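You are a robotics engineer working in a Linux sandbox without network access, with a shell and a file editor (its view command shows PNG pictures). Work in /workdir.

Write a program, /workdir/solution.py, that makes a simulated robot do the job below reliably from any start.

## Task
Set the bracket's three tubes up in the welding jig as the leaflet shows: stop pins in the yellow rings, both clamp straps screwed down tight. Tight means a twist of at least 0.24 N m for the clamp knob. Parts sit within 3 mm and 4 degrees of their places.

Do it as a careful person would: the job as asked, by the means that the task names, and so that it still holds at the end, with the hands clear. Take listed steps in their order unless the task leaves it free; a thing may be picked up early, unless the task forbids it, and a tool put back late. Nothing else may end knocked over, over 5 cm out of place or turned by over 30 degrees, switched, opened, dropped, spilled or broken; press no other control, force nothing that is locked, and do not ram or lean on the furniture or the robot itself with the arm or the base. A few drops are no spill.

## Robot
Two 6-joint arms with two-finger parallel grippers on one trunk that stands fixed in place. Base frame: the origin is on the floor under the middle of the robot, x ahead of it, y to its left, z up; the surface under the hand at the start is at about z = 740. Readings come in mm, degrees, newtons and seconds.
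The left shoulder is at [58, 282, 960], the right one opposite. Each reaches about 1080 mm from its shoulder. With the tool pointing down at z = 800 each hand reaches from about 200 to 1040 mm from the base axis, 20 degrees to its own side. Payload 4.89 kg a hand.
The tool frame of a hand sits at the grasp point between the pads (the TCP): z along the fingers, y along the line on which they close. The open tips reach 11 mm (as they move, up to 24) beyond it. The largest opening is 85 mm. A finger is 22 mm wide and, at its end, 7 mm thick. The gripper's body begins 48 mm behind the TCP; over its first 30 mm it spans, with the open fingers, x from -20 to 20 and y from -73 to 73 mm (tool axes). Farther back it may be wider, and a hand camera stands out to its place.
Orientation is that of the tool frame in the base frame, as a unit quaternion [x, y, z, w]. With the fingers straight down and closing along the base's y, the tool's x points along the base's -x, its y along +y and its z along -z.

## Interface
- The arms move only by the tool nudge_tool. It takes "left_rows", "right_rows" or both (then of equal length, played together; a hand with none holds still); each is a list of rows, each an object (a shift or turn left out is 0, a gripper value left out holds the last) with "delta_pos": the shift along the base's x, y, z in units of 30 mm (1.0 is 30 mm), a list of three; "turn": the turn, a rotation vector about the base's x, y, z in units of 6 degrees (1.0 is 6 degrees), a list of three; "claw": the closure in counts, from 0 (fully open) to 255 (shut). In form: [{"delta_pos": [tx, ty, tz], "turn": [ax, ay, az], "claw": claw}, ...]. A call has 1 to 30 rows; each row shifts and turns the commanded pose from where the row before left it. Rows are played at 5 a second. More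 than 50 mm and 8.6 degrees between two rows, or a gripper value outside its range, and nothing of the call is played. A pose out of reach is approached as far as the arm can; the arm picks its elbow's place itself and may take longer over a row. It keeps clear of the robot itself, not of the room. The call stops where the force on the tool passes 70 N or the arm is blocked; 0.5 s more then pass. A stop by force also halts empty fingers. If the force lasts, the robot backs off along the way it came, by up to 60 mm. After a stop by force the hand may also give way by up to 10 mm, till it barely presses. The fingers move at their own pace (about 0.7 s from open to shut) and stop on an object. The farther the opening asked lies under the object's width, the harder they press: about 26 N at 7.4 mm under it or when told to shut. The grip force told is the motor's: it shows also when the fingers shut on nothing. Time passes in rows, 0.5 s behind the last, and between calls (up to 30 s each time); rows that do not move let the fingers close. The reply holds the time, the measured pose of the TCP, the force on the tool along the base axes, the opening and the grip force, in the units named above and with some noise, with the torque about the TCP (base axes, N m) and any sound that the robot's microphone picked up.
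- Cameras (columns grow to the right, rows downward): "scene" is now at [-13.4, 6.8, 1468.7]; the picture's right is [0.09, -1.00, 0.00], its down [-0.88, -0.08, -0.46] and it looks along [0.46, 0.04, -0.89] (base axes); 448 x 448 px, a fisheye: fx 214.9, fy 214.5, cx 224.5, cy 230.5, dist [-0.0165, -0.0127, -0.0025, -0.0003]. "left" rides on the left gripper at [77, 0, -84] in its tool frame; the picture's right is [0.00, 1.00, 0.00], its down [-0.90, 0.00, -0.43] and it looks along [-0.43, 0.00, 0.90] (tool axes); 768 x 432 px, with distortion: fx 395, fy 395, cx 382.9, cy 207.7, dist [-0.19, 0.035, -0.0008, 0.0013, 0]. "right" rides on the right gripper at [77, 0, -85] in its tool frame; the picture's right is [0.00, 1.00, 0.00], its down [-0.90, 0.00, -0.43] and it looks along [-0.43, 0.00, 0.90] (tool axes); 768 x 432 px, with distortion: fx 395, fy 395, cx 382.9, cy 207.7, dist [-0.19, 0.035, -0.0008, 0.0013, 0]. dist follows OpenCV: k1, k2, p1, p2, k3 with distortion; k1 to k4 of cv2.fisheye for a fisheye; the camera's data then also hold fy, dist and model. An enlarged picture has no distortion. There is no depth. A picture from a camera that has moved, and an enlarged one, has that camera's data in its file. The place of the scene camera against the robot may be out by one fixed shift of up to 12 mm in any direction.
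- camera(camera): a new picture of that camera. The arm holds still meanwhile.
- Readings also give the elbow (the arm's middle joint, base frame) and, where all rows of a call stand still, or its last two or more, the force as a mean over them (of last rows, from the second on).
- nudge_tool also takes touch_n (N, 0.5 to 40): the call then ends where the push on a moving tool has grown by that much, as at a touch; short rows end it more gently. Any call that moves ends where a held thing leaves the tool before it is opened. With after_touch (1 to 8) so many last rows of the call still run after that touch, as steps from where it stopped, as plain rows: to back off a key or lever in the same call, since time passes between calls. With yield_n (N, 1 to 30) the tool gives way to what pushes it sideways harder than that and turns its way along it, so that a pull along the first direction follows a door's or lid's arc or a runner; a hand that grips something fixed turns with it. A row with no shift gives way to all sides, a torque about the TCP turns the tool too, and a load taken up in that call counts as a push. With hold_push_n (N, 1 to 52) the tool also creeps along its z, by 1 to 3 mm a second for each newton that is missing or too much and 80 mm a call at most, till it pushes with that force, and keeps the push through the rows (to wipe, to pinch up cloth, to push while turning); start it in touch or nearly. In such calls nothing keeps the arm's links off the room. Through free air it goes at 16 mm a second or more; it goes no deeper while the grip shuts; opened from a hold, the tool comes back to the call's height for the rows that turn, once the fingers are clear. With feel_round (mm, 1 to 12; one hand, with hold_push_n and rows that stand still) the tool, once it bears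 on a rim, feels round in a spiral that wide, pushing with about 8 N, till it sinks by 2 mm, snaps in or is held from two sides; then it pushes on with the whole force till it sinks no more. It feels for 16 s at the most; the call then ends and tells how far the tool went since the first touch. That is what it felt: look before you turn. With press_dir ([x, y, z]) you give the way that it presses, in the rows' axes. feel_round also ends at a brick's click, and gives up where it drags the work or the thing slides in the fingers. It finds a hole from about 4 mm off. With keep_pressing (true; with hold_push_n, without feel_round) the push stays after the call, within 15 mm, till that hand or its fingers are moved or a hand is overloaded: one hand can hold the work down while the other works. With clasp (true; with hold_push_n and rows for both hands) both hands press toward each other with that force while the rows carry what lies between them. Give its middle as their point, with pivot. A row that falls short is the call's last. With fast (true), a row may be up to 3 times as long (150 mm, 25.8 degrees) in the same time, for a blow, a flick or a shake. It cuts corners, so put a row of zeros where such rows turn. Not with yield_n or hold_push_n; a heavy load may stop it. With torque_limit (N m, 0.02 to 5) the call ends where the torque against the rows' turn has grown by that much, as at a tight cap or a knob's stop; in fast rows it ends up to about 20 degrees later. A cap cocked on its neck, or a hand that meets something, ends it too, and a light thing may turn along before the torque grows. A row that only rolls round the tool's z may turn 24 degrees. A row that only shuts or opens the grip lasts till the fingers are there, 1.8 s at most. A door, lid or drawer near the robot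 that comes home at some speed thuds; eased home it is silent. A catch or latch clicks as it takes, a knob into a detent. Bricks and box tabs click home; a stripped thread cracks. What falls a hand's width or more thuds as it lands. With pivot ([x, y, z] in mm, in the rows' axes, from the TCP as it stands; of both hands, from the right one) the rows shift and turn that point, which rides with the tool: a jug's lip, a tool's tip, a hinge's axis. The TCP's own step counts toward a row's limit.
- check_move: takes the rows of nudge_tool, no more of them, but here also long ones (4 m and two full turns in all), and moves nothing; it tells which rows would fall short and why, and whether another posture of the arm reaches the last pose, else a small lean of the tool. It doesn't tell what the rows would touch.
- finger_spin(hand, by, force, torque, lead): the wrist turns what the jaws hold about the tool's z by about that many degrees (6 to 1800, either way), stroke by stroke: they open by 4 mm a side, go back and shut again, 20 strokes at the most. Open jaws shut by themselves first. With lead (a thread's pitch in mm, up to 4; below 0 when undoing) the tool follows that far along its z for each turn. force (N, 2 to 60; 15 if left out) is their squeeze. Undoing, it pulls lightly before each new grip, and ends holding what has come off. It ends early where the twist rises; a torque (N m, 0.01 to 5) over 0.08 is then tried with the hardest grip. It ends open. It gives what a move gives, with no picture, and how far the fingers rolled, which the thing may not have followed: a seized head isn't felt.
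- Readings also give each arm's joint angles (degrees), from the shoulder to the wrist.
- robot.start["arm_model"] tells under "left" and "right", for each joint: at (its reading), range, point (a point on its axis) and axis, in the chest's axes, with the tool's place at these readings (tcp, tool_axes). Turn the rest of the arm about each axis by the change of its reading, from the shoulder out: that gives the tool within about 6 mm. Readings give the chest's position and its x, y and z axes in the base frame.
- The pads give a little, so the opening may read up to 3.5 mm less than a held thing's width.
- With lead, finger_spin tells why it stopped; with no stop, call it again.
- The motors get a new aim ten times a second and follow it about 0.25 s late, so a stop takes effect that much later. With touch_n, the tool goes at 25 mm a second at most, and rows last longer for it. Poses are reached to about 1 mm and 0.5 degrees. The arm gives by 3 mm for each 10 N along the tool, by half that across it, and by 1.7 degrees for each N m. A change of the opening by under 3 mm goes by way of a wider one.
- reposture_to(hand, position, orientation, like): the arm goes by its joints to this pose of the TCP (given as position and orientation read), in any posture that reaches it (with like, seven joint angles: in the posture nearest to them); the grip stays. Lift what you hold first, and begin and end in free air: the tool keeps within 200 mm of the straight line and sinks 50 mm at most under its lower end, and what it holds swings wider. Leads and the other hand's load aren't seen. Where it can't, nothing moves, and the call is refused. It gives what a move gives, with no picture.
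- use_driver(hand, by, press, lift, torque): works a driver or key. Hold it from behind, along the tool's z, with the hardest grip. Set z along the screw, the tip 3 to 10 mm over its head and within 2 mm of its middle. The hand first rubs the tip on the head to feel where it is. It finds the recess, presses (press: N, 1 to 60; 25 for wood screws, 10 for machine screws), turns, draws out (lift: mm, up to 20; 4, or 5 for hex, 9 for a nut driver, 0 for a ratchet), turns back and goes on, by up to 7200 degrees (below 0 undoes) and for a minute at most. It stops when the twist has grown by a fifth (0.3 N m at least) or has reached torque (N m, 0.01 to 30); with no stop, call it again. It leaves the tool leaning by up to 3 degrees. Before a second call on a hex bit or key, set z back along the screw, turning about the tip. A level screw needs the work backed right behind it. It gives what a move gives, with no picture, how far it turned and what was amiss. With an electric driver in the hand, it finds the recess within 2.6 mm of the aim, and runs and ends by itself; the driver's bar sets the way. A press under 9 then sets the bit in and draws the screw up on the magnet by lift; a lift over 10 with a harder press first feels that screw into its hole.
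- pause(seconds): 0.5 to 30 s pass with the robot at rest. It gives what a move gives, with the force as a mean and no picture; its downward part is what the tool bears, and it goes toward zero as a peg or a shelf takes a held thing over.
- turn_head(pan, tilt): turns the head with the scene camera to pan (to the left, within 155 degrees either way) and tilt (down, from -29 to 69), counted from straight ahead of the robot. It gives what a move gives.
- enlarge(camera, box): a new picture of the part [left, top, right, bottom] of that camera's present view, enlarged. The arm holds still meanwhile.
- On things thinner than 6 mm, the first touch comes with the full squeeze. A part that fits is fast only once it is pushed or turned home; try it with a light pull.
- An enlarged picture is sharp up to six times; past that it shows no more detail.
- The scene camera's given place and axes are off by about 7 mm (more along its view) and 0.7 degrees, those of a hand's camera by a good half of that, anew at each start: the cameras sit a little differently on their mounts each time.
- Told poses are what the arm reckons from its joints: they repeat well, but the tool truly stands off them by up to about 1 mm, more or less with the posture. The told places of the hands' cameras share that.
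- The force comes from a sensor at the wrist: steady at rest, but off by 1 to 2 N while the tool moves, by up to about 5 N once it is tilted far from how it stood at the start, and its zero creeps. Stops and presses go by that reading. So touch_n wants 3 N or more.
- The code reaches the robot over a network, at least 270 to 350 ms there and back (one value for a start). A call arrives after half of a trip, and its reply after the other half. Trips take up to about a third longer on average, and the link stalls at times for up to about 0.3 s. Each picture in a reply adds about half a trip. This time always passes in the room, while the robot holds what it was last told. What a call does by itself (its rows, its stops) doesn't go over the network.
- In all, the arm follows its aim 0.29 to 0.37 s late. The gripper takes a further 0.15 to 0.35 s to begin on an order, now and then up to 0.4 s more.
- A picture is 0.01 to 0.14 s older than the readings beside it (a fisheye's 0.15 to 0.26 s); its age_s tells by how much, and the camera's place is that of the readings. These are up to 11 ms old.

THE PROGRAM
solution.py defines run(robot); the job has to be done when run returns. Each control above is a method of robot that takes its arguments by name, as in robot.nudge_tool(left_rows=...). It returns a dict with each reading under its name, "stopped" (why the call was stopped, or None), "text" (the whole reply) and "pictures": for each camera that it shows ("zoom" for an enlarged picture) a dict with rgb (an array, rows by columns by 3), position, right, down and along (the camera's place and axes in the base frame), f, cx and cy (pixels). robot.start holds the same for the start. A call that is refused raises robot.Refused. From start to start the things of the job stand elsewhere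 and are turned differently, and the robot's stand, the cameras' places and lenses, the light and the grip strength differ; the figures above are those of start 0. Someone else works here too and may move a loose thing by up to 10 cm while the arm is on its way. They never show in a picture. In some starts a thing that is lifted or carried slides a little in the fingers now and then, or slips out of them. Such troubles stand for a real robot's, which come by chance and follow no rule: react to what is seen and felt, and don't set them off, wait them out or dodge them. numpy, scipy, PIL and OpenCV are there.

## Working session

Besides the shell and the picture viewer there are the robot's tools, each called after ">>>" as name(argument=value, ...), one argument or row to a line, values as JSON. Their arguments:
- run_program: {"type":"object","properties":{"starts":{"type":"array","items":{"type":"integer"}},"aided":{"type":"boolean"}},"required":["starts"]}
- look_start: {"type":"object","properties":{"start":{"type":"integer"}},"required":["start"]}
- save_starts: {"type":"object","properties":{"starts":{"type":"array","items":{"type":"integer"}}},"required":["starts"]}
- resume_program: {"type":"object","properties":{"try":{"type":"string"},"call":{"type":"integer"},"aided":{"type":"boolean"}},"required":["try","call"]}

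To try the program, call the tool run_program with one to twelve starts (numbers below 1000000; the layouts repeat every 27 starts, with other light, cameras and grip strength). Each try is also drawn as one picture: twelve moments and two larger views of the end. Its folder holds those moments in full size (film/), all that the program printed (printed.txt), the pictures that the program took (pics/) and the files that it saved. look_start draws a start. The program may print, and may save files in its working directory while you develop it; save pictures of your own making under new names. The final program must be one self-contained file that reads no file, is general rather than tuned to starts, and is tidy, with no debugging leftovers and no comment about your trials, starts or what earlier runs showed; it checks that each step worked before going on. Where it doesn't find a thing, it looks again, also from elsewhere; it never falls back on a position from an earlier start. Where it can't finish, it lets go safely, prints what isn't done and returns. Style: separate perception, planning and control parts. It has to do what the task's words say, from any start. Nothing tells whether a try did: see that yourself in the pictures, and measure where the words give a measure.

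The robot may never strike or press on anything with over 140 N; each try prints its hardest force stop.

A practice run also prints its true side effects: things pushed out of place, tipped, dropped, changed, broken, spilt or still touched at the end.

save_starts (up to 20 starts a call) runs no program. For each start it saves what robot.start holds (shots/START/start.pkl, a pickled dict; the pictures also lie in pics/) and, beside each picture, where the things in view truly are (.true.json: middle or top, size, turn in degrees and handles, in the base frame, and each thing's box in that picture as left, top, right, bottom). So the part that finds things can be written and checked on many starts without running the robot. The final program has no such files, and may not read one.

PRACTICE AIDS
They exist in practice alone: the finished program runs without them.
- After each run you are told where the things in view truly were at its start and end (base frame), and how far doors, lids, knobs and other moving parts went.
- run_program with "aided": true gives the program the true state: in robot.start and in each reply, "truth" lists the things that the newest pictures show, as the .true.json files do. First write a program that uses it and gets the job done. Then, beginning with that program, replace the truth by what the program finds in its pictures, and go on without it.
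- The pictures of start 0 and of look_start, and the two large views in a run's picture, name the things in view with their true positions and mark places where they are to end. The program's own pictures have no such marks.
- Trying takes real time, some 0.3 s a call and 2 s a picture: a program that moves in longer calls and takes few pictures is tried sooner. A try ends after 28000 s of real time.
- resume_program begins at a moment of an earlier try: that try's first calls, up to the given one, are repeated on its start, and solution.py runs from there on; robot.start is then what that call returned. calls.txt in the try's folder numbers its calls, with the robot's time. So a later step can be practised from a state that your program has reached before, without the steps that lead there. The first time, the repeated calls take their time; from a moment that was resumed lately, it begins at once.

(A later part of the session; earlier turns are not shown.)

```bash
cd /workdir && sed -n 560,1060p solution.py
```

```text
@dataclass
class Sighting:
    """The jig's holes as one picture shows them."""
    view: View
    places: np.ndarray
    pixels: np.ndarray

    @classmethod
    def of(cls, view, jig, reach=(16, 16), yaws=(-1, 0, 1)):
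        return cls(view, *measure_holes(view, match_holes(view, jig, reach, yaws)))

    def errors(self, jig, camera=None):
        return (self.view.project(apply(jig, self.places), camera) - self.pixels).ravel() * 395 / self.view.focal


def calibrate(sightings, jig):
    """The camera's mounting error and the jig's pose that agree with sightings from several sides."""
    def poses(x):
        return displacement(x[:6]), jig @ displacement([*x[6:9], 0, 0, x[9]])

    def residuals(x):
        mount, pose = poses(x)
        arm_errors = x[10:].reshape(-1, 6)
        seen = [sighting.errors(pose, sighting.view.told @ displacement(error) @ mount) / 0.3
                for sighting, error in zip(sightings, arm_errors)]
        return np.concatenate([*seen, x[:3] / 6, x[3:6] / 0.8, (arm_errors / ([0.5] * 3 + [0.06] * 3)).ravel()])

    start = least_squares(lambda x: residuals(np.r_[x, np.zeros(6 * len(sightings))]), np.zeros(10)).x
    fit = least_squares(residuals, np.r_[start, np.zeros(6 * len(sightings))], loss="soft_l1", f_scale=2.0)
    return poses(fit.x)


def jig_from_here(view, jig):
    """The jig's pose as this one picture has it, which takes out the arm's local error."""
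    sighting = Sighting(view, *measure_holes(view, jig, 3.0))
    if len(sighting.places) < 3:
        return jig

    def pose(x):
        return frame(x[:3]) @ jig @ turn("z", x[3])

    fit = least_squares(lambda x: np.r_[sighting.errors(pose(x)) / 0.3, x / [1.0, 1.0, 0.5, 0.1]],
                        np.zeros(4), loss="soft_l1")
    return pose(fit.x)


# ======================================================================================
# Perception: the loose parts and the leaflet
# ======================================================================================

FLAT = np.array([15, 15, 0.01, 0.01, 0.01, 15])
FREE = np.array([15, 15, 8, 12, 12, 15])
RESTING_TILTS = {PIN: (0, 90, 180), KNOB: (0, 57, 90, 180)}


def hidden(view, points, solids, grown=0.0):
    """Whether any of the solids lies between the camera and each point."""
    flags = np.zeros(len(points), bool)
    for solid in nearby(solids, np.vstack([points, view.eye]), grown):
        flags |= solid.hides(view.eye, points, grown)
    return flags


def beyond(view, points):
    """Points far along the same lines of sight."""
    rays = points - view.eye
    return view.eye + 1200 * rays / np.linalg.norm(rays, axis=1, keepdims=True)


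def in_sight(view, points, solids=()):
    covered = hidden(view, points, view.hand, 1.0) | hidden(view, points, solids, 0.5)
    return view.inside(view.project(points), 4) & ~covered


def wood_colour(views, jig):
    """The bench's colour around the jig as this camera shows it."""
    grid = corners(np.arange(-200, 130, 10), np.arange(-400, 401, 10), [BENCH_LEVEL])
    points = apply(jig, grid[(grid[:, 0] < -140) | (np.abs(grid[:, 1]) > 175)])
    samples = []
    for view in views:
        columns, rows = view.project(points[in_sight(view, points)]).round().astype(int).T
        samples.append(view.log_colour[rows, columns])
    samples = np.vstack(samples)
    return np.median(samples - samples[:, 1:2], 0) + np.median(samples[:, 1])


def silhouette(kind, pose, view):
    """Points on a part's outline, the outward normal at each, and the length of outline that each stands for."""
    eye, outline = apply(inverse(pose), view.eye), kind.outline_in(pose)
    pieces = []
    for solid in outline:
        points, edges, first, second = solid.creases
        rays = points - eye
        rim = (np.sum(rays * first, 1) > 0) != (np.sum(rays * second, 1) > 0)
        rim[rim] = ~np.any([other.hides(eye, eye + 2 * rays[rim], -0.1) for other in outline if other is not solid], 0)
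        normals = np.cross(edges[rim], rays[rim] / np.linalg.norm(rays[rim], axis=1, keepdims=True))
        normals *= np.sign(np.sum(normals * (first + second)[rim], 1, keepdims=True))
        pieces.append((points[rim], normals))
    points, normals = (np.vstack(column) for column in zip(*pieces))
    lengths = np.maximum(np.linalg.norm(normals, axis=1), 1e-9)
    return apply(pose, points), (normals / lengths[:, None]) @ pose[:3, :3].T, lengths


def halfway(view, points, steps):
    """How many steps out from each point the picture is an even mix of the colours on both sides of it."""
    lines = view.project(points[:, None] + np.linspace(-2.5, 3, 12)[:, None] * steps[:, None])
    colours = np.stack([view.sample(channel, lines) for channel in view.channels], -1)
    colours -= colours[:, -2:].mean(1, keepdims=True)
    inner = colours[:, :2].mean(1, keepdims=True)
    mix = np.sum(colours * inner, -1) / (np.sum(inner * inner, -1) + 1)
    return np.clip(0.5 * ramp(mix, 0.2, 0.8).sum(1) - 2.75, -1.5, 2.0)


def leeway(kind, pose, normals, to_eye):
    """How far inside and outside its outline a part's colour may end: a face seen aslant mirrors the room."""
    facing = to_eye @ pose[:3, 2]
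    end_face = np.maximum(normals @ pose[:3, 2] * facing, 0) * (np.abs(facing) < 0.6) * kind.round
    side_face = np.maximum(-normals[:, 2], 0) * (np.abs(normals @ pose[:3, 0]) < 0.5) * (kind.colour == "steel")
    return -kind.width * end_face, kind.width * side_face


@dataclass
class Match:
    """A pose fitted to pictures, with lengths of outline on the part's four sides.

    `seen` could have shown, `found` did show, and `blended` has something of the same colour behind it.
    """
    kind: Kind
    pose: np.ndarray
    seen: np.ndarray
    found: np.ndarray
    blended: np.ndarray

    @property
    def score(self):
        return 2 * self.found.sum() - self.seen.sum() - 0.2 * self.blended.sum()

    @property
    def share(self):
        return self.found.sum() / max(self.seen.sum(), 1.0)

    @property
    def good(self):
        return self.found.sum() > 30 and self.share > 0.6 and np.all(self.found > 0.3 * (self.seen - 10))

    @property
    def whole(self):
        shown = self.found > 6
        return self.good and (shown.sum() >= 3 or shown[1::2].all()) and (self.found + self.blended).min() > 6

    @property
    def likely(self):
        return self.whole or (self.good and self.share > 0.75 and (self.found > 6).sum() >= 2)


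@dataclass
class Edges:
    """Points on a visible outline, and how far outside each of them the part's colour truly ends."""
    points: np.ndarray
    normals: np.ndarray
    lengths: np.ndarray
    blended: np.ndarray
    pixel: np.ndarray
    offsets: np.ndarray
    crossed: np.ndarray


class Fitter:
    """Fits parts' outlines to pictures, leaving out what other things hide or share a colour with."""

    def __init__(self, views, scene, ignoring=None):
        self.views, self.scene, self.ignoring = views, scene, ignoring
        self.others = [part for part in scene.parts if part is not ignoring]
        self.screens = scene.obstacles(ignoring)
        self.rings = [ring.at(scene.jig) for ring in RING_MARKS]

    def lookalikes(self, colour):
        solids = [solid for part in self.others if part.kind.colour == colour for solid in part.solids()]
        return solids + (self.rings if colour == "gold" else [])

    def edges(self, kind, pose, view, span):
        points, normals, lengths = silhouette(kind, pose, view)
        distances = np.linalg.norm(view.eye - points, axis=1)
        to_eye = (view.eye - points) / distances[:, None]
        usable = in_sight(view, points + 3 * to_eye, self.screens)
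        points, normals, lengths = points[usable], normals[usable], lengths[usable]
        pixel = distances[usable] / view.focal
        behind = beyond(view, points + normals)
        blends = hidden(view, behind, self.lookalikes(kind.colour), 0.5)
        if kind.colour == "steel":
            blends |= hidden(view, behind, [self.scene.leaflet]) | ~hidden(view, behind, [self.scene.bench])
        inward, outward = leeway(kind, pose, normals, to_eye[usable])
        steps = np.linspace(inward - span - 2 * pixel, outward + span + 2 * pixel, 33, axis=1)
        lines = view.project(points[:, None] + steps[..., None] * normals[:, None])
        profile = view.sample(view.likeness[kind.colour], lines) - 0.5
        last = np.cumsum(profile, 1).argmax(1).clip(0, 31)
        rows = np.arange(len(points))
        inner, outer = profile[rows, last], profile[rows, last + 1]
        crossed = (inner > 0) & (outer <= 0) & view.inside(lines[rows, last + 1])
        offsets = steps[rows, last] + (steps[:, 1] - steps[:, 0]) * inner / np.maximum(inner - outer, 1e-3) * crossed
        ends = points + offsets[:, None] * normals
        blur = 0.8 if kind.colour == "steel" else halfway(view, ends, pixel[:, None] * normals)
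        offsets += crossed * pixel * blur
        return Edges(points, normals, lengths * ~blends, lengths * blends, pixel,
                     offsets - np.clip(offsets, inward, outward), crossed)

    def fit(self, kind, guess, slack, axes=np.eye(3), spans=(9, 9, 5, 3, 2, 1.2, 1.2)):
        """The best pose near the guess; `slack` is its spread in shift and turn along the given axes."""
        basis = np.kron(np.eye(2), axes)
        prior = basis @ np.diag(1 / np.square(slack)) @ basis.T
        pose = guess
        for span in spans:
            information, pull = prior.copy(), prior @ np.concatenate(difference(pose, guess))
            for view in self.views:
                edges = self.edges(kind, pose, view, span)
                rows = np.hstack([edges.normals, np.radians(np.cross(edges.points - pose[:3, 3], edges.normals))])
                trust = np.where(edges.crossed, 1, 0.3 * (span > 4)) * np.where(edges.offsets, 1, 0.1)
                weights = trust * edges.lengths / 8 / ((0.3 * span + 0.3 * edges.pixel) ** 2 + edges.offsets ** 2)
                information += (rows.T * weights) @ rows
                pull += rows.T @ (weights * edges.offsets)
            step = np.linalg.solve(information, pull)
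            pose = frame(pose[:3, 3] + step[:3], displacement(step)[:3, :3] @ pose[:3, :3])
        return self.judge(kind, pose)

    def judge(self, kind, pose):
        totals = np.zeros((3, 4))
        for view in self.views:
            edges = self.edges(kind, pose, view, 2.5)
            local = edges.normals @ (view.pose if kind.round else turn("z", heading(pose[:3, 0])))[:3, :3]
            side = np.round(np.arctan2(0.8 * local[:, 1], local[:, 0]) / (np.pi / 2)).astype(int) % 4
            tolerance = (1.0 if kind.colour == "steel" else 0.6) + edges.pixel
            found = edges.lengths * edges.crossed * ramp(np.abs(edges.offsets), 2 * tolerance, 0.5 * tolerance)
            totals += [np.bincount(side, lengths, 4) for lengths in (edges.lengths, found, edges.blended)]
        return Match(kind, pose, *totals)


def right_way_up(kind, pose):
    return max((pose @ twin for twin in kind.twins), key=lambda twin: twin[2, 2])


def roll_of(pose):
    return float(np.degrees(np.arctan2(pose[2, 1], pose[2, 2])))


def levelled(kind, pose):
    """The nearest attitude in which the part rests on a flat surface, about the same middle."""
    if kind.round:
        bearing, tilt = heading(pose[:3, 2]), angle_between(pose[:3, 2], UP)
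        to_rest = min((resting - tilt for resting in RESTING_TILTS[kind]), key=abs)
        righting = turn("z", bearing) @ turn("y", to_rest) @ turn("z", -bearing)
        return frame(pose[:3, 3], righting[:3, :3] @ pose[:3, :3])
    pose = right_way_up(kind, pose)
    on_edge = abs(roll_of(pose)) > (72 if kind is STRAP else 45)
    return frame(pose[:3, 3]) @ turn("z", heading(pose[:3, 0])) @ turn("x", 90 * np.sign(roll_of(pose)) * on_edge)


def bottom_of(kind, pose):
    return apply(pose, kind.points)[:, 2].min()


def set_on(kind, pose, level):
    return moved(pose, UP * (level - bottom_of(kind, pose)))


def lean_of(kind, pose):
    return angle_between(right_way_up(kind, pose)[:3, 2], levelled(kind, pose)[:3, 2])


def point_shank(fitter, pose):
    """A lying pin's pose, turned so that its shank is at the end where the pictures show grey."""
    def greyness(option):
        points = apply(option, corners((-3, 0, 3), (-3, 0, 3), (-22, -25, -28)))
        values = []
        for view in fitter.views:
            shown = points[in_sight(view, points, [PIN_BODY.at(option)])]
            values += list(view.sample(view.likeness["grey"], view.project(shown)))
        return (sum(values) + 2) / (len(values) + 5)

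    return max((pose, pose @ turn("y", 180)), key=greyness)


def merit(match):
    """A match's score; that a round part stands on its head takes more evidence."""
    return match.score - 0.25 * match.seen.sum() * (match.kind.round and match.pose[2, 2] < -0.7)


def fit_loose(fitter, scene, kind, guess):
    """A loose part's pose near the guess: resting flat if that explains the pictures, else leaning."""
    slack = FREE * ([1, 1, 1, 0.1, 1, 1] if kind.colour == "steel" else 1)
    free = fitter.fit(kind, guess, slack, turn("z", heading(guess[:3, 0]))[:3, :3])
    rest, levels = levelled(kind, free.pose), scene.levels_at(free.pose[:3, 3])
    rests = [set_on(kind, rest, level) for level in levels]
    if kind.round and abs(rest[2, 2]) > 0.7:
        rests += [set_on(kind, rest @ turn("x", 180), level) for level in levels]
    match = max((fitter.fit(kind, rest, FLAT, spans=(8, 5, 3, 2, 1.2, 1.2)) for rest in rests), key=merit)
    if free.share > match.share + (0.05 if scene.props(kind, free.pose, fitter.ignoring) else 0.3):
        match = free
    if kind is PIN and abs(match.pose[2, 2]) < 0.7:
        match.pose = point_shank(fitter, match.pose)
    return match


def attitudes(kind, yaw):
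    """The attitudes worth trying for a part of this kind that seems to stretch along `yaw`."""
    if kind is KNOB:
        return [turn("z", spin) for spin in (0, 24, 48)] + [
            turn("z", yaw + by) @ turn("y", tilt) @ turn("z", 18) for by in range(0, 360, 45) for tilt in (57, 90)]
    if kind is PIN:
        return [np.eye(4)] + [turn("z", yaw + by) @ turn("y", 90) for by in (0, 45, 90, 135)]
    rolls = {STRAP: (0, 35, -35, 90), BRACE: (0, 90, 180, 270)}.get(kind, (0,))
    return [turn("z", yaw) @ turn("x", roll) for roll in rolls]


def fit_guesses(fitter, scene, guessed):
    """Full fits from the most promising of these (kind, pose) pairs."""
    rough = [fitter.fit(kind, pose, FLAT, spans=(12, 8, 4, 2)) for kind, pose in guessed]
    rough.sort(key=lambda match: -match.score)
    return [fit_loose(fitter, scene, match.kind, match.pose) for match in rough[:4]]


def patches(fitter, scene, view, colour):
    """Unexplained patches of a colour, each as points on a level a little over the bench."""
    step, level = 2.5, scene.jig @ shift(0, 0, BENCH_LEVEL + 22)
    xs, ys = np.arange(BENCH.low[0] - 10, 400, step), np.arange(BENCH.low[1] + 10, BENCH.high[1] - 10, step)
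    mask = (view.plan_view(view.likeness[colour], level, xs, ys) > 0.5).astype(np.uint8)
    grid = apply(level, np.stack([*np.meshgrid(xs, ys, indexing="ij"), np.zeros(mask.shape)], -1))
    points = beyond(view, grid[mask > 0])
    mask[mask > 0] = ~hidden(view, points, fitter.lookalikes(colour) + view.hand + [scene.leaflet], 2.0)
    size = 6 if colour == "steel" else 3
    count, labels = cv2.connectedComponents(cv2.morphologyEx(mask, cv2.MORPH_OPEN, np.ones((size, size), np.uint8)))
    found = [grid[labels == label] for label in range(1, count)]
    return [points for points in found if (1200 if colour == "steel" else 250) < len(points) * step ** 2 < 14000]


def guesses(scene, view, kind, patch):
    """Poses in which a part of this kind could make the patch."""
    middle = patch.mean(0)
    yaw = heading(np.linalg.svd(patch - middle, full_matrices=False)[2][0])
    for attitude, level in product(attitudes(kind, yaw), scene.levels_at(middle)):
        pose = right_way_up(kind, set_on(kind, attitude, level))
        height = apply(pose, np.vstack([solid.points for solid in kind.outline_in(pose)]))[:, 2].mean()
        yield moved(pose, view.on_level(view.project(middle), height)[0] * [1, 1, 0])


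def discover(views, scene, lenient):
    """Adds the parts that the views show and the scene does not hold yet; if lenient, also those seen only in part."""
    for colour, view in product(("gold", "red", "green", "steel"), views):
        for patch in patches(Fitter(views, scene), scene, view, colour):
            kinds = [kind for kind in scene.missing() if kind.colour == colour]
            guessed = [(kind, pose) for kind in kinds for pose in guesses(scene, view, kind, patch)]
            best = max(fit_guesses(Fitter(views, scene), scene, guessed), key=merit, default=None)
            if best is not None and (best.likely if lenient else best.whole):
                scene.parts.append(Part(best.kind, best.pose))


def refresh(views, scene, lenient=False):
    """Brings the loose parts up to date with the views, and forgets those that are gone."""
    for part in [part for part in scene.parts if not part.placed]:
        kind, fitter = part.kind, Fitter(views, scene, part)
        if fitter.judge(kind, part.pose).seen.sum() < 70:
            continue
        match = fit_loose(fitter, scene, kind, part.pose)
        if kind is STRAP or match.share < 0.85 or not match.good:
            others = [right_way_up(kind, set_on(kind, moved(attitude, part.centre), bottom_of(kind, part.pose)))
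                      for attitude in attitudes(kind, heading(part.pose[:3, 0]))]
            match = max([match] + fit_guesses(fitter, scene, [(kind, pose) for pose in others]), key=merit)
        if match.whole:
            part.pose = match.pose
        elif not match.good:
            scene.parts.remove(part)
    discover(views, scene, lenient)


def fit_in_hand(view, scene, kind, pose):
    """Where a held part truly is. It may have sagged between the pads, or even swung; that takes more evidence."""
    across = view.tool[:3, 1]
    ahead = np.cross(across, pose[:3, 2]) if abs(across @ pose[:3, 2]) < 0.7 else view.tool[:3, 0]
    axes = np.column_stack([ahead / norm(ahead), across, np.cross(ahead / norm(ahead), across)])
    spin, wide = 15 if kind is KNOB else 0.7, (12, 9, 9, 5, 3, 2, 1.2, 0.8, 0.8)
    fitter = Fitter([view], scene)
    fitter.screens = []
    firm = fitter.fit(kind, pose, [0.7, 0.4, 0.5, 0.5, 1.0, spin], axes, spans=(3, 2, 1.2, 0.8, 0.8))
    sagged = fitter.fit(kind, pose, [1.0, 0.4, 8, 0.5, 1.0, spin], axes, spans=wide)
    swung = fitter.fit(kind, pose, [8, 0.5, 8, 0.7, 15, spin], axes, spans=wide)
    merits = [firm.share, sagged.good * sagged.share - 0.08, swung.good * swung.share - 0.22]
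    return (firm, sagged, swung)[np.argmax(merits)]


def is_in_place(views, scene, part):
    """Whether the views show a placed part where it should be; a tube's seat has been felt already."""
    fitter = Fitter(views, scene, part)
    spins = (0, 24, 48) if part.kind is KNOB else (0,)
    seating = FLAT[2:5] if part.kind.colour == "steel" else (3, 2, 2)
    slack = [5, 5, *seating, 15 if part.kind is KNOB else 4]
    starts = [part.pose @ turn("z", spin) for spin in spins]
    match = max((fitter.fit(part.kind, start, slack, spans=(6, 5, 3, 2, 1.2, 1.2)) for start in starts),
                key=lambda match: match.score)
    offset, rotation = difference(part.pose, match.pose)
    return (match.good and abs(offset @ part.pose[:3, 0]) < 2.1 and norm(offset[:2]) < 2.6 and -6 < offset[2] < 3.5
            and norm(rotation[:2]) < 6 and (part.kind.round or abs(rotation[2]) < 3))


def find_leaflet(views, jig):
    """The leaflet's pose: pale paper inside its front face's border, and none outside it."""
    slope = np.array([135, 0, 265]) / np.hypot(135, 265)
    foot = [(y, 1) for y in np.linspace(-195, 195, 14)]
    sides = [(y, rise) for y in (-205, 205) for rise in (20, 50, 80, 110)]
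    inner = np.array([(0, y, 0) + slope * (rise + 4) for y, rise in foot + sides])
    outer = np.array([(-7, y, 0) for y, _ in foot] + [(0, y * 1.06, 0) + slope * rise for y, rise in sides])
    papers = []
    for view in views:
        paper = view.likeness["grey"] * ramp(view.log_colour[..., 1] - view.wood[1], -0.6, -0.3)
        pixels = np.indices(view.size[::-1] // 4)[::-1].reshape(2, -1).T * 4 + 1.5
        clear = ~hidden(view, view.eye + 400 * view.rays(pixels), view.hand)
        clear = cv2.resize(clear.reshape(view.size[::-1] // 4).astype(np.float32), tuple(view.size))
        papers.append(cv2.GaussianBlur((paper - 0.5) * clear, (0, 0), 1.5))

    def best_of(xs, ys, yaws):
        places = corners(xs, ys, [BENCH_LEVEL])
        best = (-np.inf,)
        for yaw in yaws:
            points = apply(jig, places[:, None] + apply(turn("z", yaw), np.vstack([inner, outer])))
            values = sum(view.sample(paper, view.project(points)) for view, paper in zip(views, papers))
            scores = values[:, :len(inner)].sum(1) - values[:, len(inner):].sum(1)
            best = max(best, (scores.max(), *places[scores.argmax(), :2], yaw))
        return best

    _, x, y, yaw = best_of(np.arange(130, 340, 8), np.arange(-300, 301, 12), np.arange(-30, 31, 3))
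    score, x, y, yaw = best_of(x + np.arange(-8, 9, 2), y + np.arange(-18, 19, 3), yaw + np.arange(-3, 3.1, 1))
    return jig @ shift(x, y, BENCH_LEVEL) @ turn("z", yaw) if score > 6 else None


class Scene:
    """What is known of the workplace, and the places where the fingers have had a try already."""

    def __init__(self, jig):
        self.jig, self.parts, self.tried = jig, [], []
        self.bench = BENCH.at(jig)
        self.fixtures = [self.bench] + [solid.at(jig) for solid in FIXTURES]
        self.leaflet = Solid(LEAFLET.points * [1, 2, 1]).at(jig @ shift(150, 0, BENCH_LEVEL))

    def obstacles(self, without=None):
        """The bench first, and then all that stands on it."""
        parts = [solid for part in self.parts if part is not without for solid in part.solids()]
        return self.fixtures + [self.leaflet] + parts

    def props(self, kind, pose, without=None):
        """Whether a part in this pose leans, and has something to lean on."""
        skin = apply(pose, kind.skin)
        raised = skin[skin[:, 2] > skin[:, 2].min() + 4]
        supports = self.obstacles(without)[1:]
        return lean_of(kind, pose) > 5 and any(solid.distance(raised).min() < 3 for solid in supports)

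    def missing(self):
        return [kind for kind in KINDS if sum(part.kind is kind for part in self.parts) < kind.count]

    def loose(self, kind):
        return [part for part in self.parts if part.kind is kind and not part.placed]

    def strays(self):
        """The loose parts that lie on the jig."""
        def on_jig(part):
            skin = apply(inverse(self.jig) @ part.pose, part.kind.skin)
            return (np.abs(skin[:, :2]) < PLATE.high[:2] - 12).all(1).any()

        return [part for part in self.parts if not part.placed and on_jig(part)]

    def levels_at(self, point):
        """The heights of the surfaces that a part around this point could rest on."""
        x, y, _ = apply(inverse(self.jig), point)
        outside = max(abs(x) - PLATE.high[0], abs(y) - PLATE.high[1])
        levels = [BENCH_LEVEL] * int(outside > -25) + [0.0] * int(outside < 15)
        levels += [RAIL_LEVEL] * int(abs(x + 55) < 60 and abs(y + 265) < 80)
        levels += [25.0] * any(part.placed and part.kind.colour == "steel" and part.solids()[0].distance(point) < 30
                               for part in self.parts)
        return [self.jig[2, 3] + level for level in levels]


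# ======================================================================================
# Planning: grasps, places to look from, and ways to get there
# ======================================================================================

APPROACH = 70.0

# Heights over the jig at which the hand and its load, and the forearm's end, clear all that stands there.
CLEAR_LEVEL, WRIST_LEVEL = 78.0, 120.0


def gaps(points, needs, solids, within=20.0):
    """The room left between the points and each solid that is near them."""
    found = []
    for solid in nearby(solids, points, within):
        near = ((points > solid.low - within) & (points < solid.high + within)).all(1)
        if near.any():
            found.append((solid.distance(points[near]) - needs[near]).min())
    return np.array(found)


def hand_gaps(tools, opening, solids):
    points, needs = hand_skin(round(opening))
    return gaps(np.vstack([apply(tool, points) for tool in tools]), np.tile(needs, len(tools)), solids)
```

```bash
cd /workdir && sed -n 1060,1440p solution.py
```

```text
    return gaps(np.vstack([apply(tool, points) for tool in tools]), np.tile(needs, len(tools)), solids)


def height_of_hand(scene, tool):
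    """How high the open hand's lowest point is over the jig."""
    return apply(tool, hand_skin(WIDEST)[0])[:, 2].min() - scene.jig[2, 3]


def finger_places(tools):
    """About where the two fingertips are for each tool pose."""
    return np.stack([tools[..., :3, :] @ [0, side, 20, 1] for side in (20, -20)], -2)


def crowding(tool, width, opening, solids, own, slides=()):
    """The cost of how near the hand comes to things as it closes in on a part or leaves it; the bench comes first."""
    closed = hand_gaps([tool] + [moved(tool, -sum(slides[i:])) for i in range(len(slides))], width, solids[1:])
    if (closed < 0.6).any():
        return np.inf
    swept = [tool @ shift(0, 0, -back) for back in (0, 8, 18, 35, APPROACH)]
    room = np.r_[closed, hand_gaps(swept, opening, solids[1:] + own)]
    floor = np.r_[hand_gaps([tool], width, solids[:1]), hand_gaps([tool], opening, solids[:1])]
    if (np.r_[room, floor] < 0.6).any():
        return np.inf
    return float(np.sum(np.maximum(5 - np.r_[room, floor], 0) ** 2) / 8 + 2 * np.sum(np.maximum(2.5 - room, 0) ** 2))


def strain(arm, tools):
    """The cost of each tool pose for the arm; infinite where it is out of reach."""
    postures = arm.postures(tools)
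    lean = np.degrees(np.arccos(np.clip(-tools[..., 2, 2], -1, 1)))
    roll = np.abs(postures[..., 5])
    across = -np.sign(arm.shoulder[1]) * tools[..., 1, 3]
    cost = ((lean / 22) ** 2 + (np.maximum(30 - arm.spare_reach(postures), 0) / 12) ** 2
            + roll / 200 + (np.maximum(roll - 150, 0) / 12) ** 2 + (np.maximum(across - 150, 0) / 80) ** 2)
    return np.where(arm.reaches(tools) & (across < 340), cost, np.inf)


def round_hold(kind, height, depth, tilt, flip):
    """The tool's pose in a round part's frame, with the fingertips `depth` past the point at `height` on its axis."""
    attitude = turn("y", tilt) @ turn("z", flip) @ FINGERS_DOWN
    return shift(0, 0, height) @ attitude @ shift(0, 0, depth - finger_tip(kind.width))


@lru_cache(maxsize=None)
def holds(kind, shallow):
    """Ways to hold a kind of part, as the tool's poses in the part's frame, and their costs."""
    options = []
    if kind.round:
        seats = [(1, 8, 0.0), (1, 3, 1.0), (8, 6, 0.7)] if kind is PIN else [(5, 7, 0.0), (5, 3, 1.0), (-1, 5, 3.0)]
        for (height, depth, cost), tilt, flip in product(seats, [*range(0, 91, 10), 125, 135, 145], (0, 180)):
            options.append((round_hold(kind, height, depth, tilt, flip), cost))
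    else:
        (length, _, top), tip = kind.points.max(0), finger_tip(kind.width)
        pad = corners(np.linspace(-11, 11, 12), [0], np.linspace(tip - 38, tip, 39))
        floors = [(-5, 0.0), (1.2, 0.3)] if kind is STRAP else [(3, 0.0), (9, 1.5)]
        for (floor, cost), tilt, flip in product(floors[shallow:], range(-60, 61, 10), (0, 180)):
            hold = turn("y", tilt) @ turn("z", flip) @ FINGERS_DOWN
            hold = moved(hold, UP * (floor - top - apply(hold, pad)[:, 2].min()))
            touching = apply(hold, pad)[np.abs(apply(hold, pad)[:, 2]) <= top]
            for offset in (0, 7, -7, 14, -14, 24, -24, 36, -36, 50, -50):
                if abs(offset) < 0.5 * length:
                    options.append((moved(hold, (offset - touching[:, 0].mean(), 0, 0)),
                                    cost + 60 / len(touching) + (offset / 15) ** 2))
    return np.array([hold for hold, _ in options]), np.array([cost for _, cost in options])


def equivalents(kind, pose):
    """The poses in which the part fills the same space, each with a cost of nothing."""
    if kind.round:
        if abs(pose[2, 2]) < 0.7:
            pose = pose @ turn("z", heading(inverse(pose)[:2, 2]))
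        return [(pose @ turn("z", spin), 0.0) for spin in range(0, 360, 15)]
    return [(right_way_up(kind, pose) @ turn("z", spin), 0.0) for spin in ((0,) if kind is BRACE else (0, 180))]


@dataclass
class Transfer:
    """One hand's taking of a part from `source` to `target`."""
    hand: str
    hold: np.ndarray
    source: np.ndarray
    target: np.ndarray
    opening: float
    cost: float
    final: bool


def lifted(scene, kind, pose):
    """The part raised straight up until it is clear of all that stands on the jig."""
    return moved(pose, UP * max(scene.jig[2, 3] + CLEAR_LEVEL - bottom_of(kind, pose), 0))


def plan_transfer(scene, arms, part, sources, targets, limit=60.0, final=True, shallow=False):
    """The cheapest direct transfer, or None; sources and targets are (pose, cost) pairs."""
    kind, solids, own = part.kind, scene.obstacles(part), part.solids()
    grips, grip_costs = holds(kind, shallow)
    openings = [(14, 0.0), (7, 2.0)] + [(24, 2.0), (36, 3.0)] * (kind.round and not final)
    slides = SLIDES[kind] @ scene.jig[:3, :3].T if final and kind in SLIDES else ()
    best = None

    def strains(arm, options):
        poses = np.array([pose for pose, _ in options])
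        rises = np.array([lifted(scene, kind, pose) for pose in poses])
        tools = poses[None] @ grips[:, None]
        free = arm.reaches(tools @ shift(0, 0, -APPROACH)) & arm.reaches((0.5 * (poses + rises))[None] @ grips[:, None])
        repeats = sum(np.linalg.norm(finger_places(tools)[..., 0, :] - place, axis=-1) < 6 for place in scene.tried)
        return np.where(free, strain(arm, tools) + [cost for _, cost in options] + 6 * repeats, np.inf)

    def cheapest(grip, options, costs, openings, bound, taken):
        choice = (bound, None, None)
        for index in np.argsort(costs):
            for opening, extra in openings:
                if costs[index] + extra < choice[0]:
                    pose = options[index][0]
                    near = (Part(kind, pose).solids(), slides) if taken else (own,)
                    cost = costs[index] + extra + crowding(pose @ grip, kind.width, kind.width + opening, solids, *near)
                    if cost < choice[0]:
                        choice = (cost, pose, kind.width + opening)
        return choice

    for hand, arm in arms.items() if sources and targets else ():
        taking, putting = strains(arm, sources), strains(arm, targets)
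        least = grip_costs + taking.min(1) + putting.min(1)
        for i in np.argsort(least):
            if least[i] >= limit:
                break
            budget = limit - grip_costs[i]
            take, source, opening = cheapest(grips[i], sources, taking[i], openings, budget - putting[i].min(), False)
            if source is not None:
                put, target, _ = cheapest(grips[i], targets, putting[i], [(8, 0.0)], budget - take, True)
                if target is not None:
                    limit = grip_costs[i] + take + put
                    best = Transfer(hand, grips[i], source, target, opening, limit, final)
    return best


def room_around(scene, part, pose):
    """How far each point on the part, in this pose, is from all else; the bench's edge counts too."""
    skin = apply(pose, part.kind.skin)
    local = apply(inverse(scene.jig), skin)[:, :2]
    to_things = [solid.distance(skin) for solid in nearby(scene.obstacles(part)[1:], skin, 30)]
    return np.min([*(local - BENCH.low[:2]).T + 10, *(BENCH.high[:2] - local).T, *to_things], 0)


def free_spots(scene, part):
    """Poses for the part on clear bench, handy ones first; a round part that is upside down is laid on its side."""
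    kind, attitude = part.kind, frame(axes=levelled(part.kind, part.pose)[:3, :3])
    standing = kind.round and attitude[2, 2] > 0.7
    rest = set_on(kind, turn("y", 90) if kind.round and not standing else attitude, scene.jig[2, 3] + BENCH_LEVEL)
    places = apply(scene.jig, corners(np.arange(-170, 140, 30), np.arange(-480, 481, 30), [0])) * [1, 1, 0]
    order = np.linalg.norm(places[:, :2] - part.centre[:2], axis=1) + 2 * np.maximum(places[:, 0] - 800, 0)
    for place in places[np.argsort(order)]:
        poses = [moved(turn("z", yaw) @ rest, place) for yaw in ((0,) if standing else range(0, 360, 45))]
        poses = [pose for pose in poses if room_around(scene, part, pose).min() > 28]
        if poses:
            yield poses


def spare_places(scene, part):
    """Targets for a part that only has to get out of the way."""
    poses = [pose for spot in islice(free_spots(scene, part), 0, 24, 4) for pose in spot]
    return [option for pose in poses for option in equivalents(part.kind, pose)]


def loose_fits(part):
    """Poses into which the shutting fingers would level or swivel the part; good enough on the way to clear bench."""
    kind = part.kind
    rest = set_on(kind, levelled(kind, part.pose), bottom_of(kind, part.pose))
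    poses = [rest] if lean_of(kind, part.pose) > 5 else []
    if kind.round and abs(rest[2, 2]) < 0.7:
        middle = apply(rest, (kind.points.min(0) + kind.points.max(0)) / 2)
        poses += [frame(middle) @ turn("z", swivel) @ frame(axes=rest[:3, :3]) for swivel in (-60, -30, 30, 60, 90)]
    return [(twin, 4.0) for pose in poses for twin, _ in equivalents(kind, pose)]


def plan_tipping(scene, arms, part):
    """A transfer that takes a bar by its upper edge and leans it over on clear bench, so that it falls flat.

    A tube has to stand on the bench while the lower finger opens, so it is held by the very fingertips.
    """
    kind, pose = part.kind, right_way_up(part.kind, part.pose)
    source = shift(*pose[:2, 3], bottom_of(kind, pose) + 21.5) @ turn("z", heading(pose[:3, 0]))
    lean = turn("x", -57 * np.sign(roll_of(pose)))
    targets = [(shift(*rest[:2, 3], scene.jig[2, 3] + BENCH_LEVEL + 32) @ turn("z", heading(rest[:3, 0])) @ lean, 0.0)
               for spot in islice(free_spots(scene, part), 0, 40, 4) for rest in spot]
    return plan_transfer(scene, arms, part, [(source, 0.0)], targets, final=False, shallow=kind is not STRAP)


def plan_move(scene, arms, part, targets):
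    """The next transfer that brings a part to one of the targets, by way of clear bench if need be."""
    kind, sources = part.kind, equivalents(part.kind, part.pose)
    direct = plan_transfer(scene, arms, part, sources, targets)
    if direct is not None and direct.cost < 22:
        return direct
    if not kind.round and abs(roll_of(right_way_up(kind, part.pose))) > 22:
        return plan_tipping(scene, arms, part) or direct
    sources += loose_fits(part)
    escape = plan_transfer(scene, arms, part, sources, spare_places(scene, part), final=False)
    limit = 80.0 if direct is None else direct.cost - 10
    for spot in islice(free_spots(scene, part), 0, 24, 4) if escape is not None else ():
        onward = [(pose, plan_transfer(scene, arms, part, equivalents(kind, pose), targets, 25)) for pose in spot]
        stops = [(twin, plan.cost) for pose, plan in onward if plan is not None for twin, _ in equivalents(kind, pose)]
        first = plan_transfer(scene, arms, part, sources, stops, limit, final=False)
        if first is not None:
            return first
    return direct or escape


@dataclass
class Push:
    """Shut fingers that come down at `tool` and shove a part over the bench `by` a shift."""
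    hand: str
    tool: np.ndarray
    by: np.ndarray


def pushing_tools(part, way):
    """Tool poses with the shut fingers just behind a part that is to go this way."""
    level = max(bottom_of(part.kind, part.pose) + 2.5, apply(part.pose, part.kind.points)[:, 2].max() - 11)
    for yaw, tilt in product((0, 90, 180, 270), range(-60, 61, 10)):
        tool = turn("z", heading(way) + yaw) @ turn("y", tilt) @ FINGERS_DOWN
        tips = apply(tool, np.vstack([pad.points for pad in fingers(0)[:2]]))
        tool = moved(tool, [*part.centre[:2], level] - tips[tips[:, 2] < tips[:, 2].min() + 0.1].mean(0))
        while (hand_gaps([tool], 0, part.solids()) < 4).any():
            tool = moved(tool, -3 * way)
        yield tool


def plan_push(scene, arms, part):
    """A push that brings a part which no grip can get at nearer, or out from between other things."""
    def awkwardness(by):
        distance = min(norm((part.centre + by - arm.shoulder)[:2]) for arm in arms.values())
        hemmed_in = (room_around(scene, part, moved(part.pose, by)) < 20).mean()
        return 10 * hemmed_in + max(distance - 820, 0) / 20 + norm(by) / 100

    along = heading(part.pose[:3, 2 if part.kind.round and abs(part.pose[2, 2]) < 0.7 else 0])
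    shifts = [length * turn("z", along + way)[:3, 0] for way in (0, 90, 180, 270) for length in (40, 80, 120, 160)]
    least, shares = min(room_around(scene, part, part.pose).min(), 6) - 1.5, np.linspace(0, 1, 17)
    for by in sorted(shifts, key=awkwardness):
        if all(room_around(scene, part, moved(part.pose, share * by)).min() > least for share in shares):
            offsets = [50 * UP, 20 * UP, *(share * by for share in shares)]
            paths = [np.array([moved(tool, step) for step in offsets]) for tool in pushing_tools(part, by / norm(by))]
            options = [(strain(arm, path).max(), hand, path) for hand, arm in arms.items() for path in paths]
            for cost, hand, path in sorted(options, key=lambda option: option[0]):
                if np.isfinite(cost) and (hand_gaps(path, 0, scene.obstacles(part)) > 2).all():
                    return Push(hand, path[2], by)
    return None


def plan_set_down(scene, arm, part, in_hand):
    """A pose on clear bench for a part that is in the hand already."""
    solids = scene.obstacles()
    for spot in islice(free_spots(scene, part), 40):
        poses = [frame(pose[:3, 3]) @ turn("z", spin) @ frame(axes=pose[:3, :3])
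                 for pose in spot for spin in (range(0, 360, 30) if len(spot) == 1 and part.kind.round else (0,))]
        costs = strain(arm, np.array(poses) @ inverse(in_hand))
        best = poses[costs.argmin()]
        if costs.min() < 12 and (hand_gaps([best @ inverse(in_hand)], part.kind.width + 9, solids[1:]) > 4).all():
            return best
    return None


def calibration_poses(arm, jig):
    """Tool poses that show the jig from different sides and with the hand turned differently."""
    bearing, side = heading(jig[:3, 3] - arm.shoulder), np.sign(arm.shoulder[1])
    for yaw, tilt, distance in ((0, 0, 400), (0, 25, 250), (90, -5, 300), (-90, -5, 300), (-150, -35, 330)):
        attitude = turn("z", bearing + side * yaw) @ turn("y", -tilt) @ FINGERS_DOWN
        camera = attitude @ CAMERA @ turn("x", 7)
        posture = arm.postures(moved(attitude, jig[:3, 3] - distance * camera[:3, 2] - camera[:3, 3]))
        posture[1] -= max(15 - arm.spare_reach(posture), 0)
        yield arm.pose(posture)


@lru_cache(maxsize=None)
def outlooks():
    """Tool attitudes that put a point well above the fingers in the picture, and the line of sight of each."""
    sight = (CAMERA @ turn("x", 10))[:3, :3]
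    directions = [np.eye(4)] + [turn("z", way) @ turn("y", tilt) @ turn("z", -way)
                                for tilt in (12, 22, 32, 42, 52) for way in range(0, 360, 20)]
    cameras = np.array([(way @ turn("z", spin) @ turn("x", 180))[:3, :3]
                        for way in directions for spin in range(0, 360, 15)])
    return np.array([frame(axes=camera @ sight.T) for camera in cameras]), cameras[:, :, 2]


def plan_look(scene, arm, now, points, towards, distance):
    """A tool pose from which the camera sees the points, looking about `towards`; and its cost."""
    tools, sights = outlooks()
    middle = (points.min(0) + points.max(0)) / 2
    options = []
    for stretch in (1.0, 1.3):
        tools = tools.copy()
        tools[:, :3, 3] = middle - stretch * distance * sights - tools[:, :3, :3] @ CAMERA[:3, 3]
        cameras = tools @ CAMERA
        local = (points[None] - cameras[:, None, :3, 3]) @ cameras[:, :3, :3]
        x, y = np.moveaxis(local[..., :2] / np.maximum(local[..., 2:], 1), -1, 0)
        unseen = np.maximum.reduce([np.abs(x) - 1.0, -y - 0.5, y - 0.14, 0 * x]).mean(1)
        change = np.abs(arm.postures(tools) - arm.postures(now))[:, 3:].sum(1)
        costs = (0.25 * strain(arm, tools) + 60 * unseen + change / 120 + 5 * (stretch - 1)
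                 + (np.degrees(np.arccos(np.clip(sights @ towards / norm(towards), -1, 1))) / 8) ** 2)
        options += [(costs[i], tools[i]) for i in np.argsort(costs)[:150] if np.isfinite(costs[i])]
    solids = scene.obstacles()
    for cost, tool in sorted(options, key=lambda option: option[0]):
        if height_of_hand(scene, tool) > CLEAR_LEVEL - 15 and not (hand_gaps([tool], WIDEST, solids) < 15).any():
            return tool, cost
    return None, np.inf


def plan_route(scene, arm, start, end, opening, load=None):
    """Tool poses that lead up, over and down from start to end; `load` is a held part's points in the tool's frame."""
    points, needs = hand_skin(round(opening))
    if load is not None:
        points, needs = np.vstack([points, load]), np.r_[needs, np.zeros(len(load))]
    first, last = arm.postures(start), arm.postures(end)

    def leg(a, b):
        steps = max(norm(arm.pose(a)[:3, 3] - arm.pose(b)[:3, 3]) / 35, np.abs(a - b)[[0, 3, 4, 5]].sum() / 7.5)
        postures = np.linspace(a, b, int(np.ceil(steps)) + 1)[1:]
        postures[:, 1] -= np.maximum(3 - arm.spare_reach(postures), 0)
        return [arm.pose(posture) for posture in postures]

    def room(pose):
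        return min(gaps(apply(pose, points), needs, [scene.leaflet]), default=np.inf)

    least = min(10.0, room(start) - 2, room(end) - 2)
    hang = max(pose[2, 3] - apply(pose, points)[:, 2].min() for pose in [start] + leg(first, last))
    cruise = scene.jig[2, 3] + CLEAR_LEVEL + hang
    for back, rise in ((0, 0), (50, 0), (100, 30), (200, 60), (300, 150)):
        stations = [first, first.copy(), first.copy(), last.copy(), last.copy(), last]
        for station in stations[1:5]:
            station[2] = max(station[2], cruise + rise)
        for station in stations[2:4]:
            station[1] = min(station[1], max(station[1] - back, 520))
        route = [pose for a, b in zip(stations, stations[1:]) for pose in leg(a, b)]
        if all(room(pose) >= least for pose in route):
            return route[:-1] + [end]
    return None


@dataclass
class Stroke:
    """A hand's grip on a knob in the knob's frame, and the turns about the stud between which it can screw."""
    hand: str
    hold: np.ndarray
    first: float
    last: float


def plan_stroke(scene, arms, knob, drop):
    """The longest, most upright stroke for a knob that has `drop` still to go; far studs need the hand to lean."""
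    solids, spins = scene.obstacles(knob), np.arange(360, -360, -6)
    options = []
    for (hand, arm), tilt, flip in product(arms.items(), range(0, 41, 5), (0, 180)):
        hold = round_hold(KNOB, 5, 7, tilt, flip)
        tools = np.array([frame(knob.centre) @ turn("z", spin) @ hold for spin in spins])
        free = arm.reaches(tools, 12, 8) & arm.reaches(tools @ shift(0, 0, -APPROACH))
        edges = np.flatnonzero(np.diff(np.r_[0, free, 0]))
        for begin, end in zip(edges[::2], edges[1::2] - 1):
            if end - begin >= 8:
                options.append((tilt / 5 + 40 / (end - begin) + strain(arm, tools[begin:end]).mean() / 4,
                                tools[begin:end + 1:3], Stroke(hand, hold, spins[begin], spins[end])))
    for _, tools, stroke in sorted(options, key=lambda option: option[0]):
        if not (hand_gaps([moved(tool, -drop * UP) for tool in tools], KNOB.width + 12, solids) < 2).any():
            return stroke
    return None


# ======================================================================================
# Control: moving, feeling, gripping and screwing
# ======================================================================================

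TWIST_AIMED_AT, TWIST_ENOUGH = 0.42, 0.30
THREAD_PITCH = 1.25
THINNEST_GRIP = 5.0


class Mishap(Exception):
    """Something did not go as planned; the job looks again and has another try."""


class Link:
    """The robot and its newest readings."""
```

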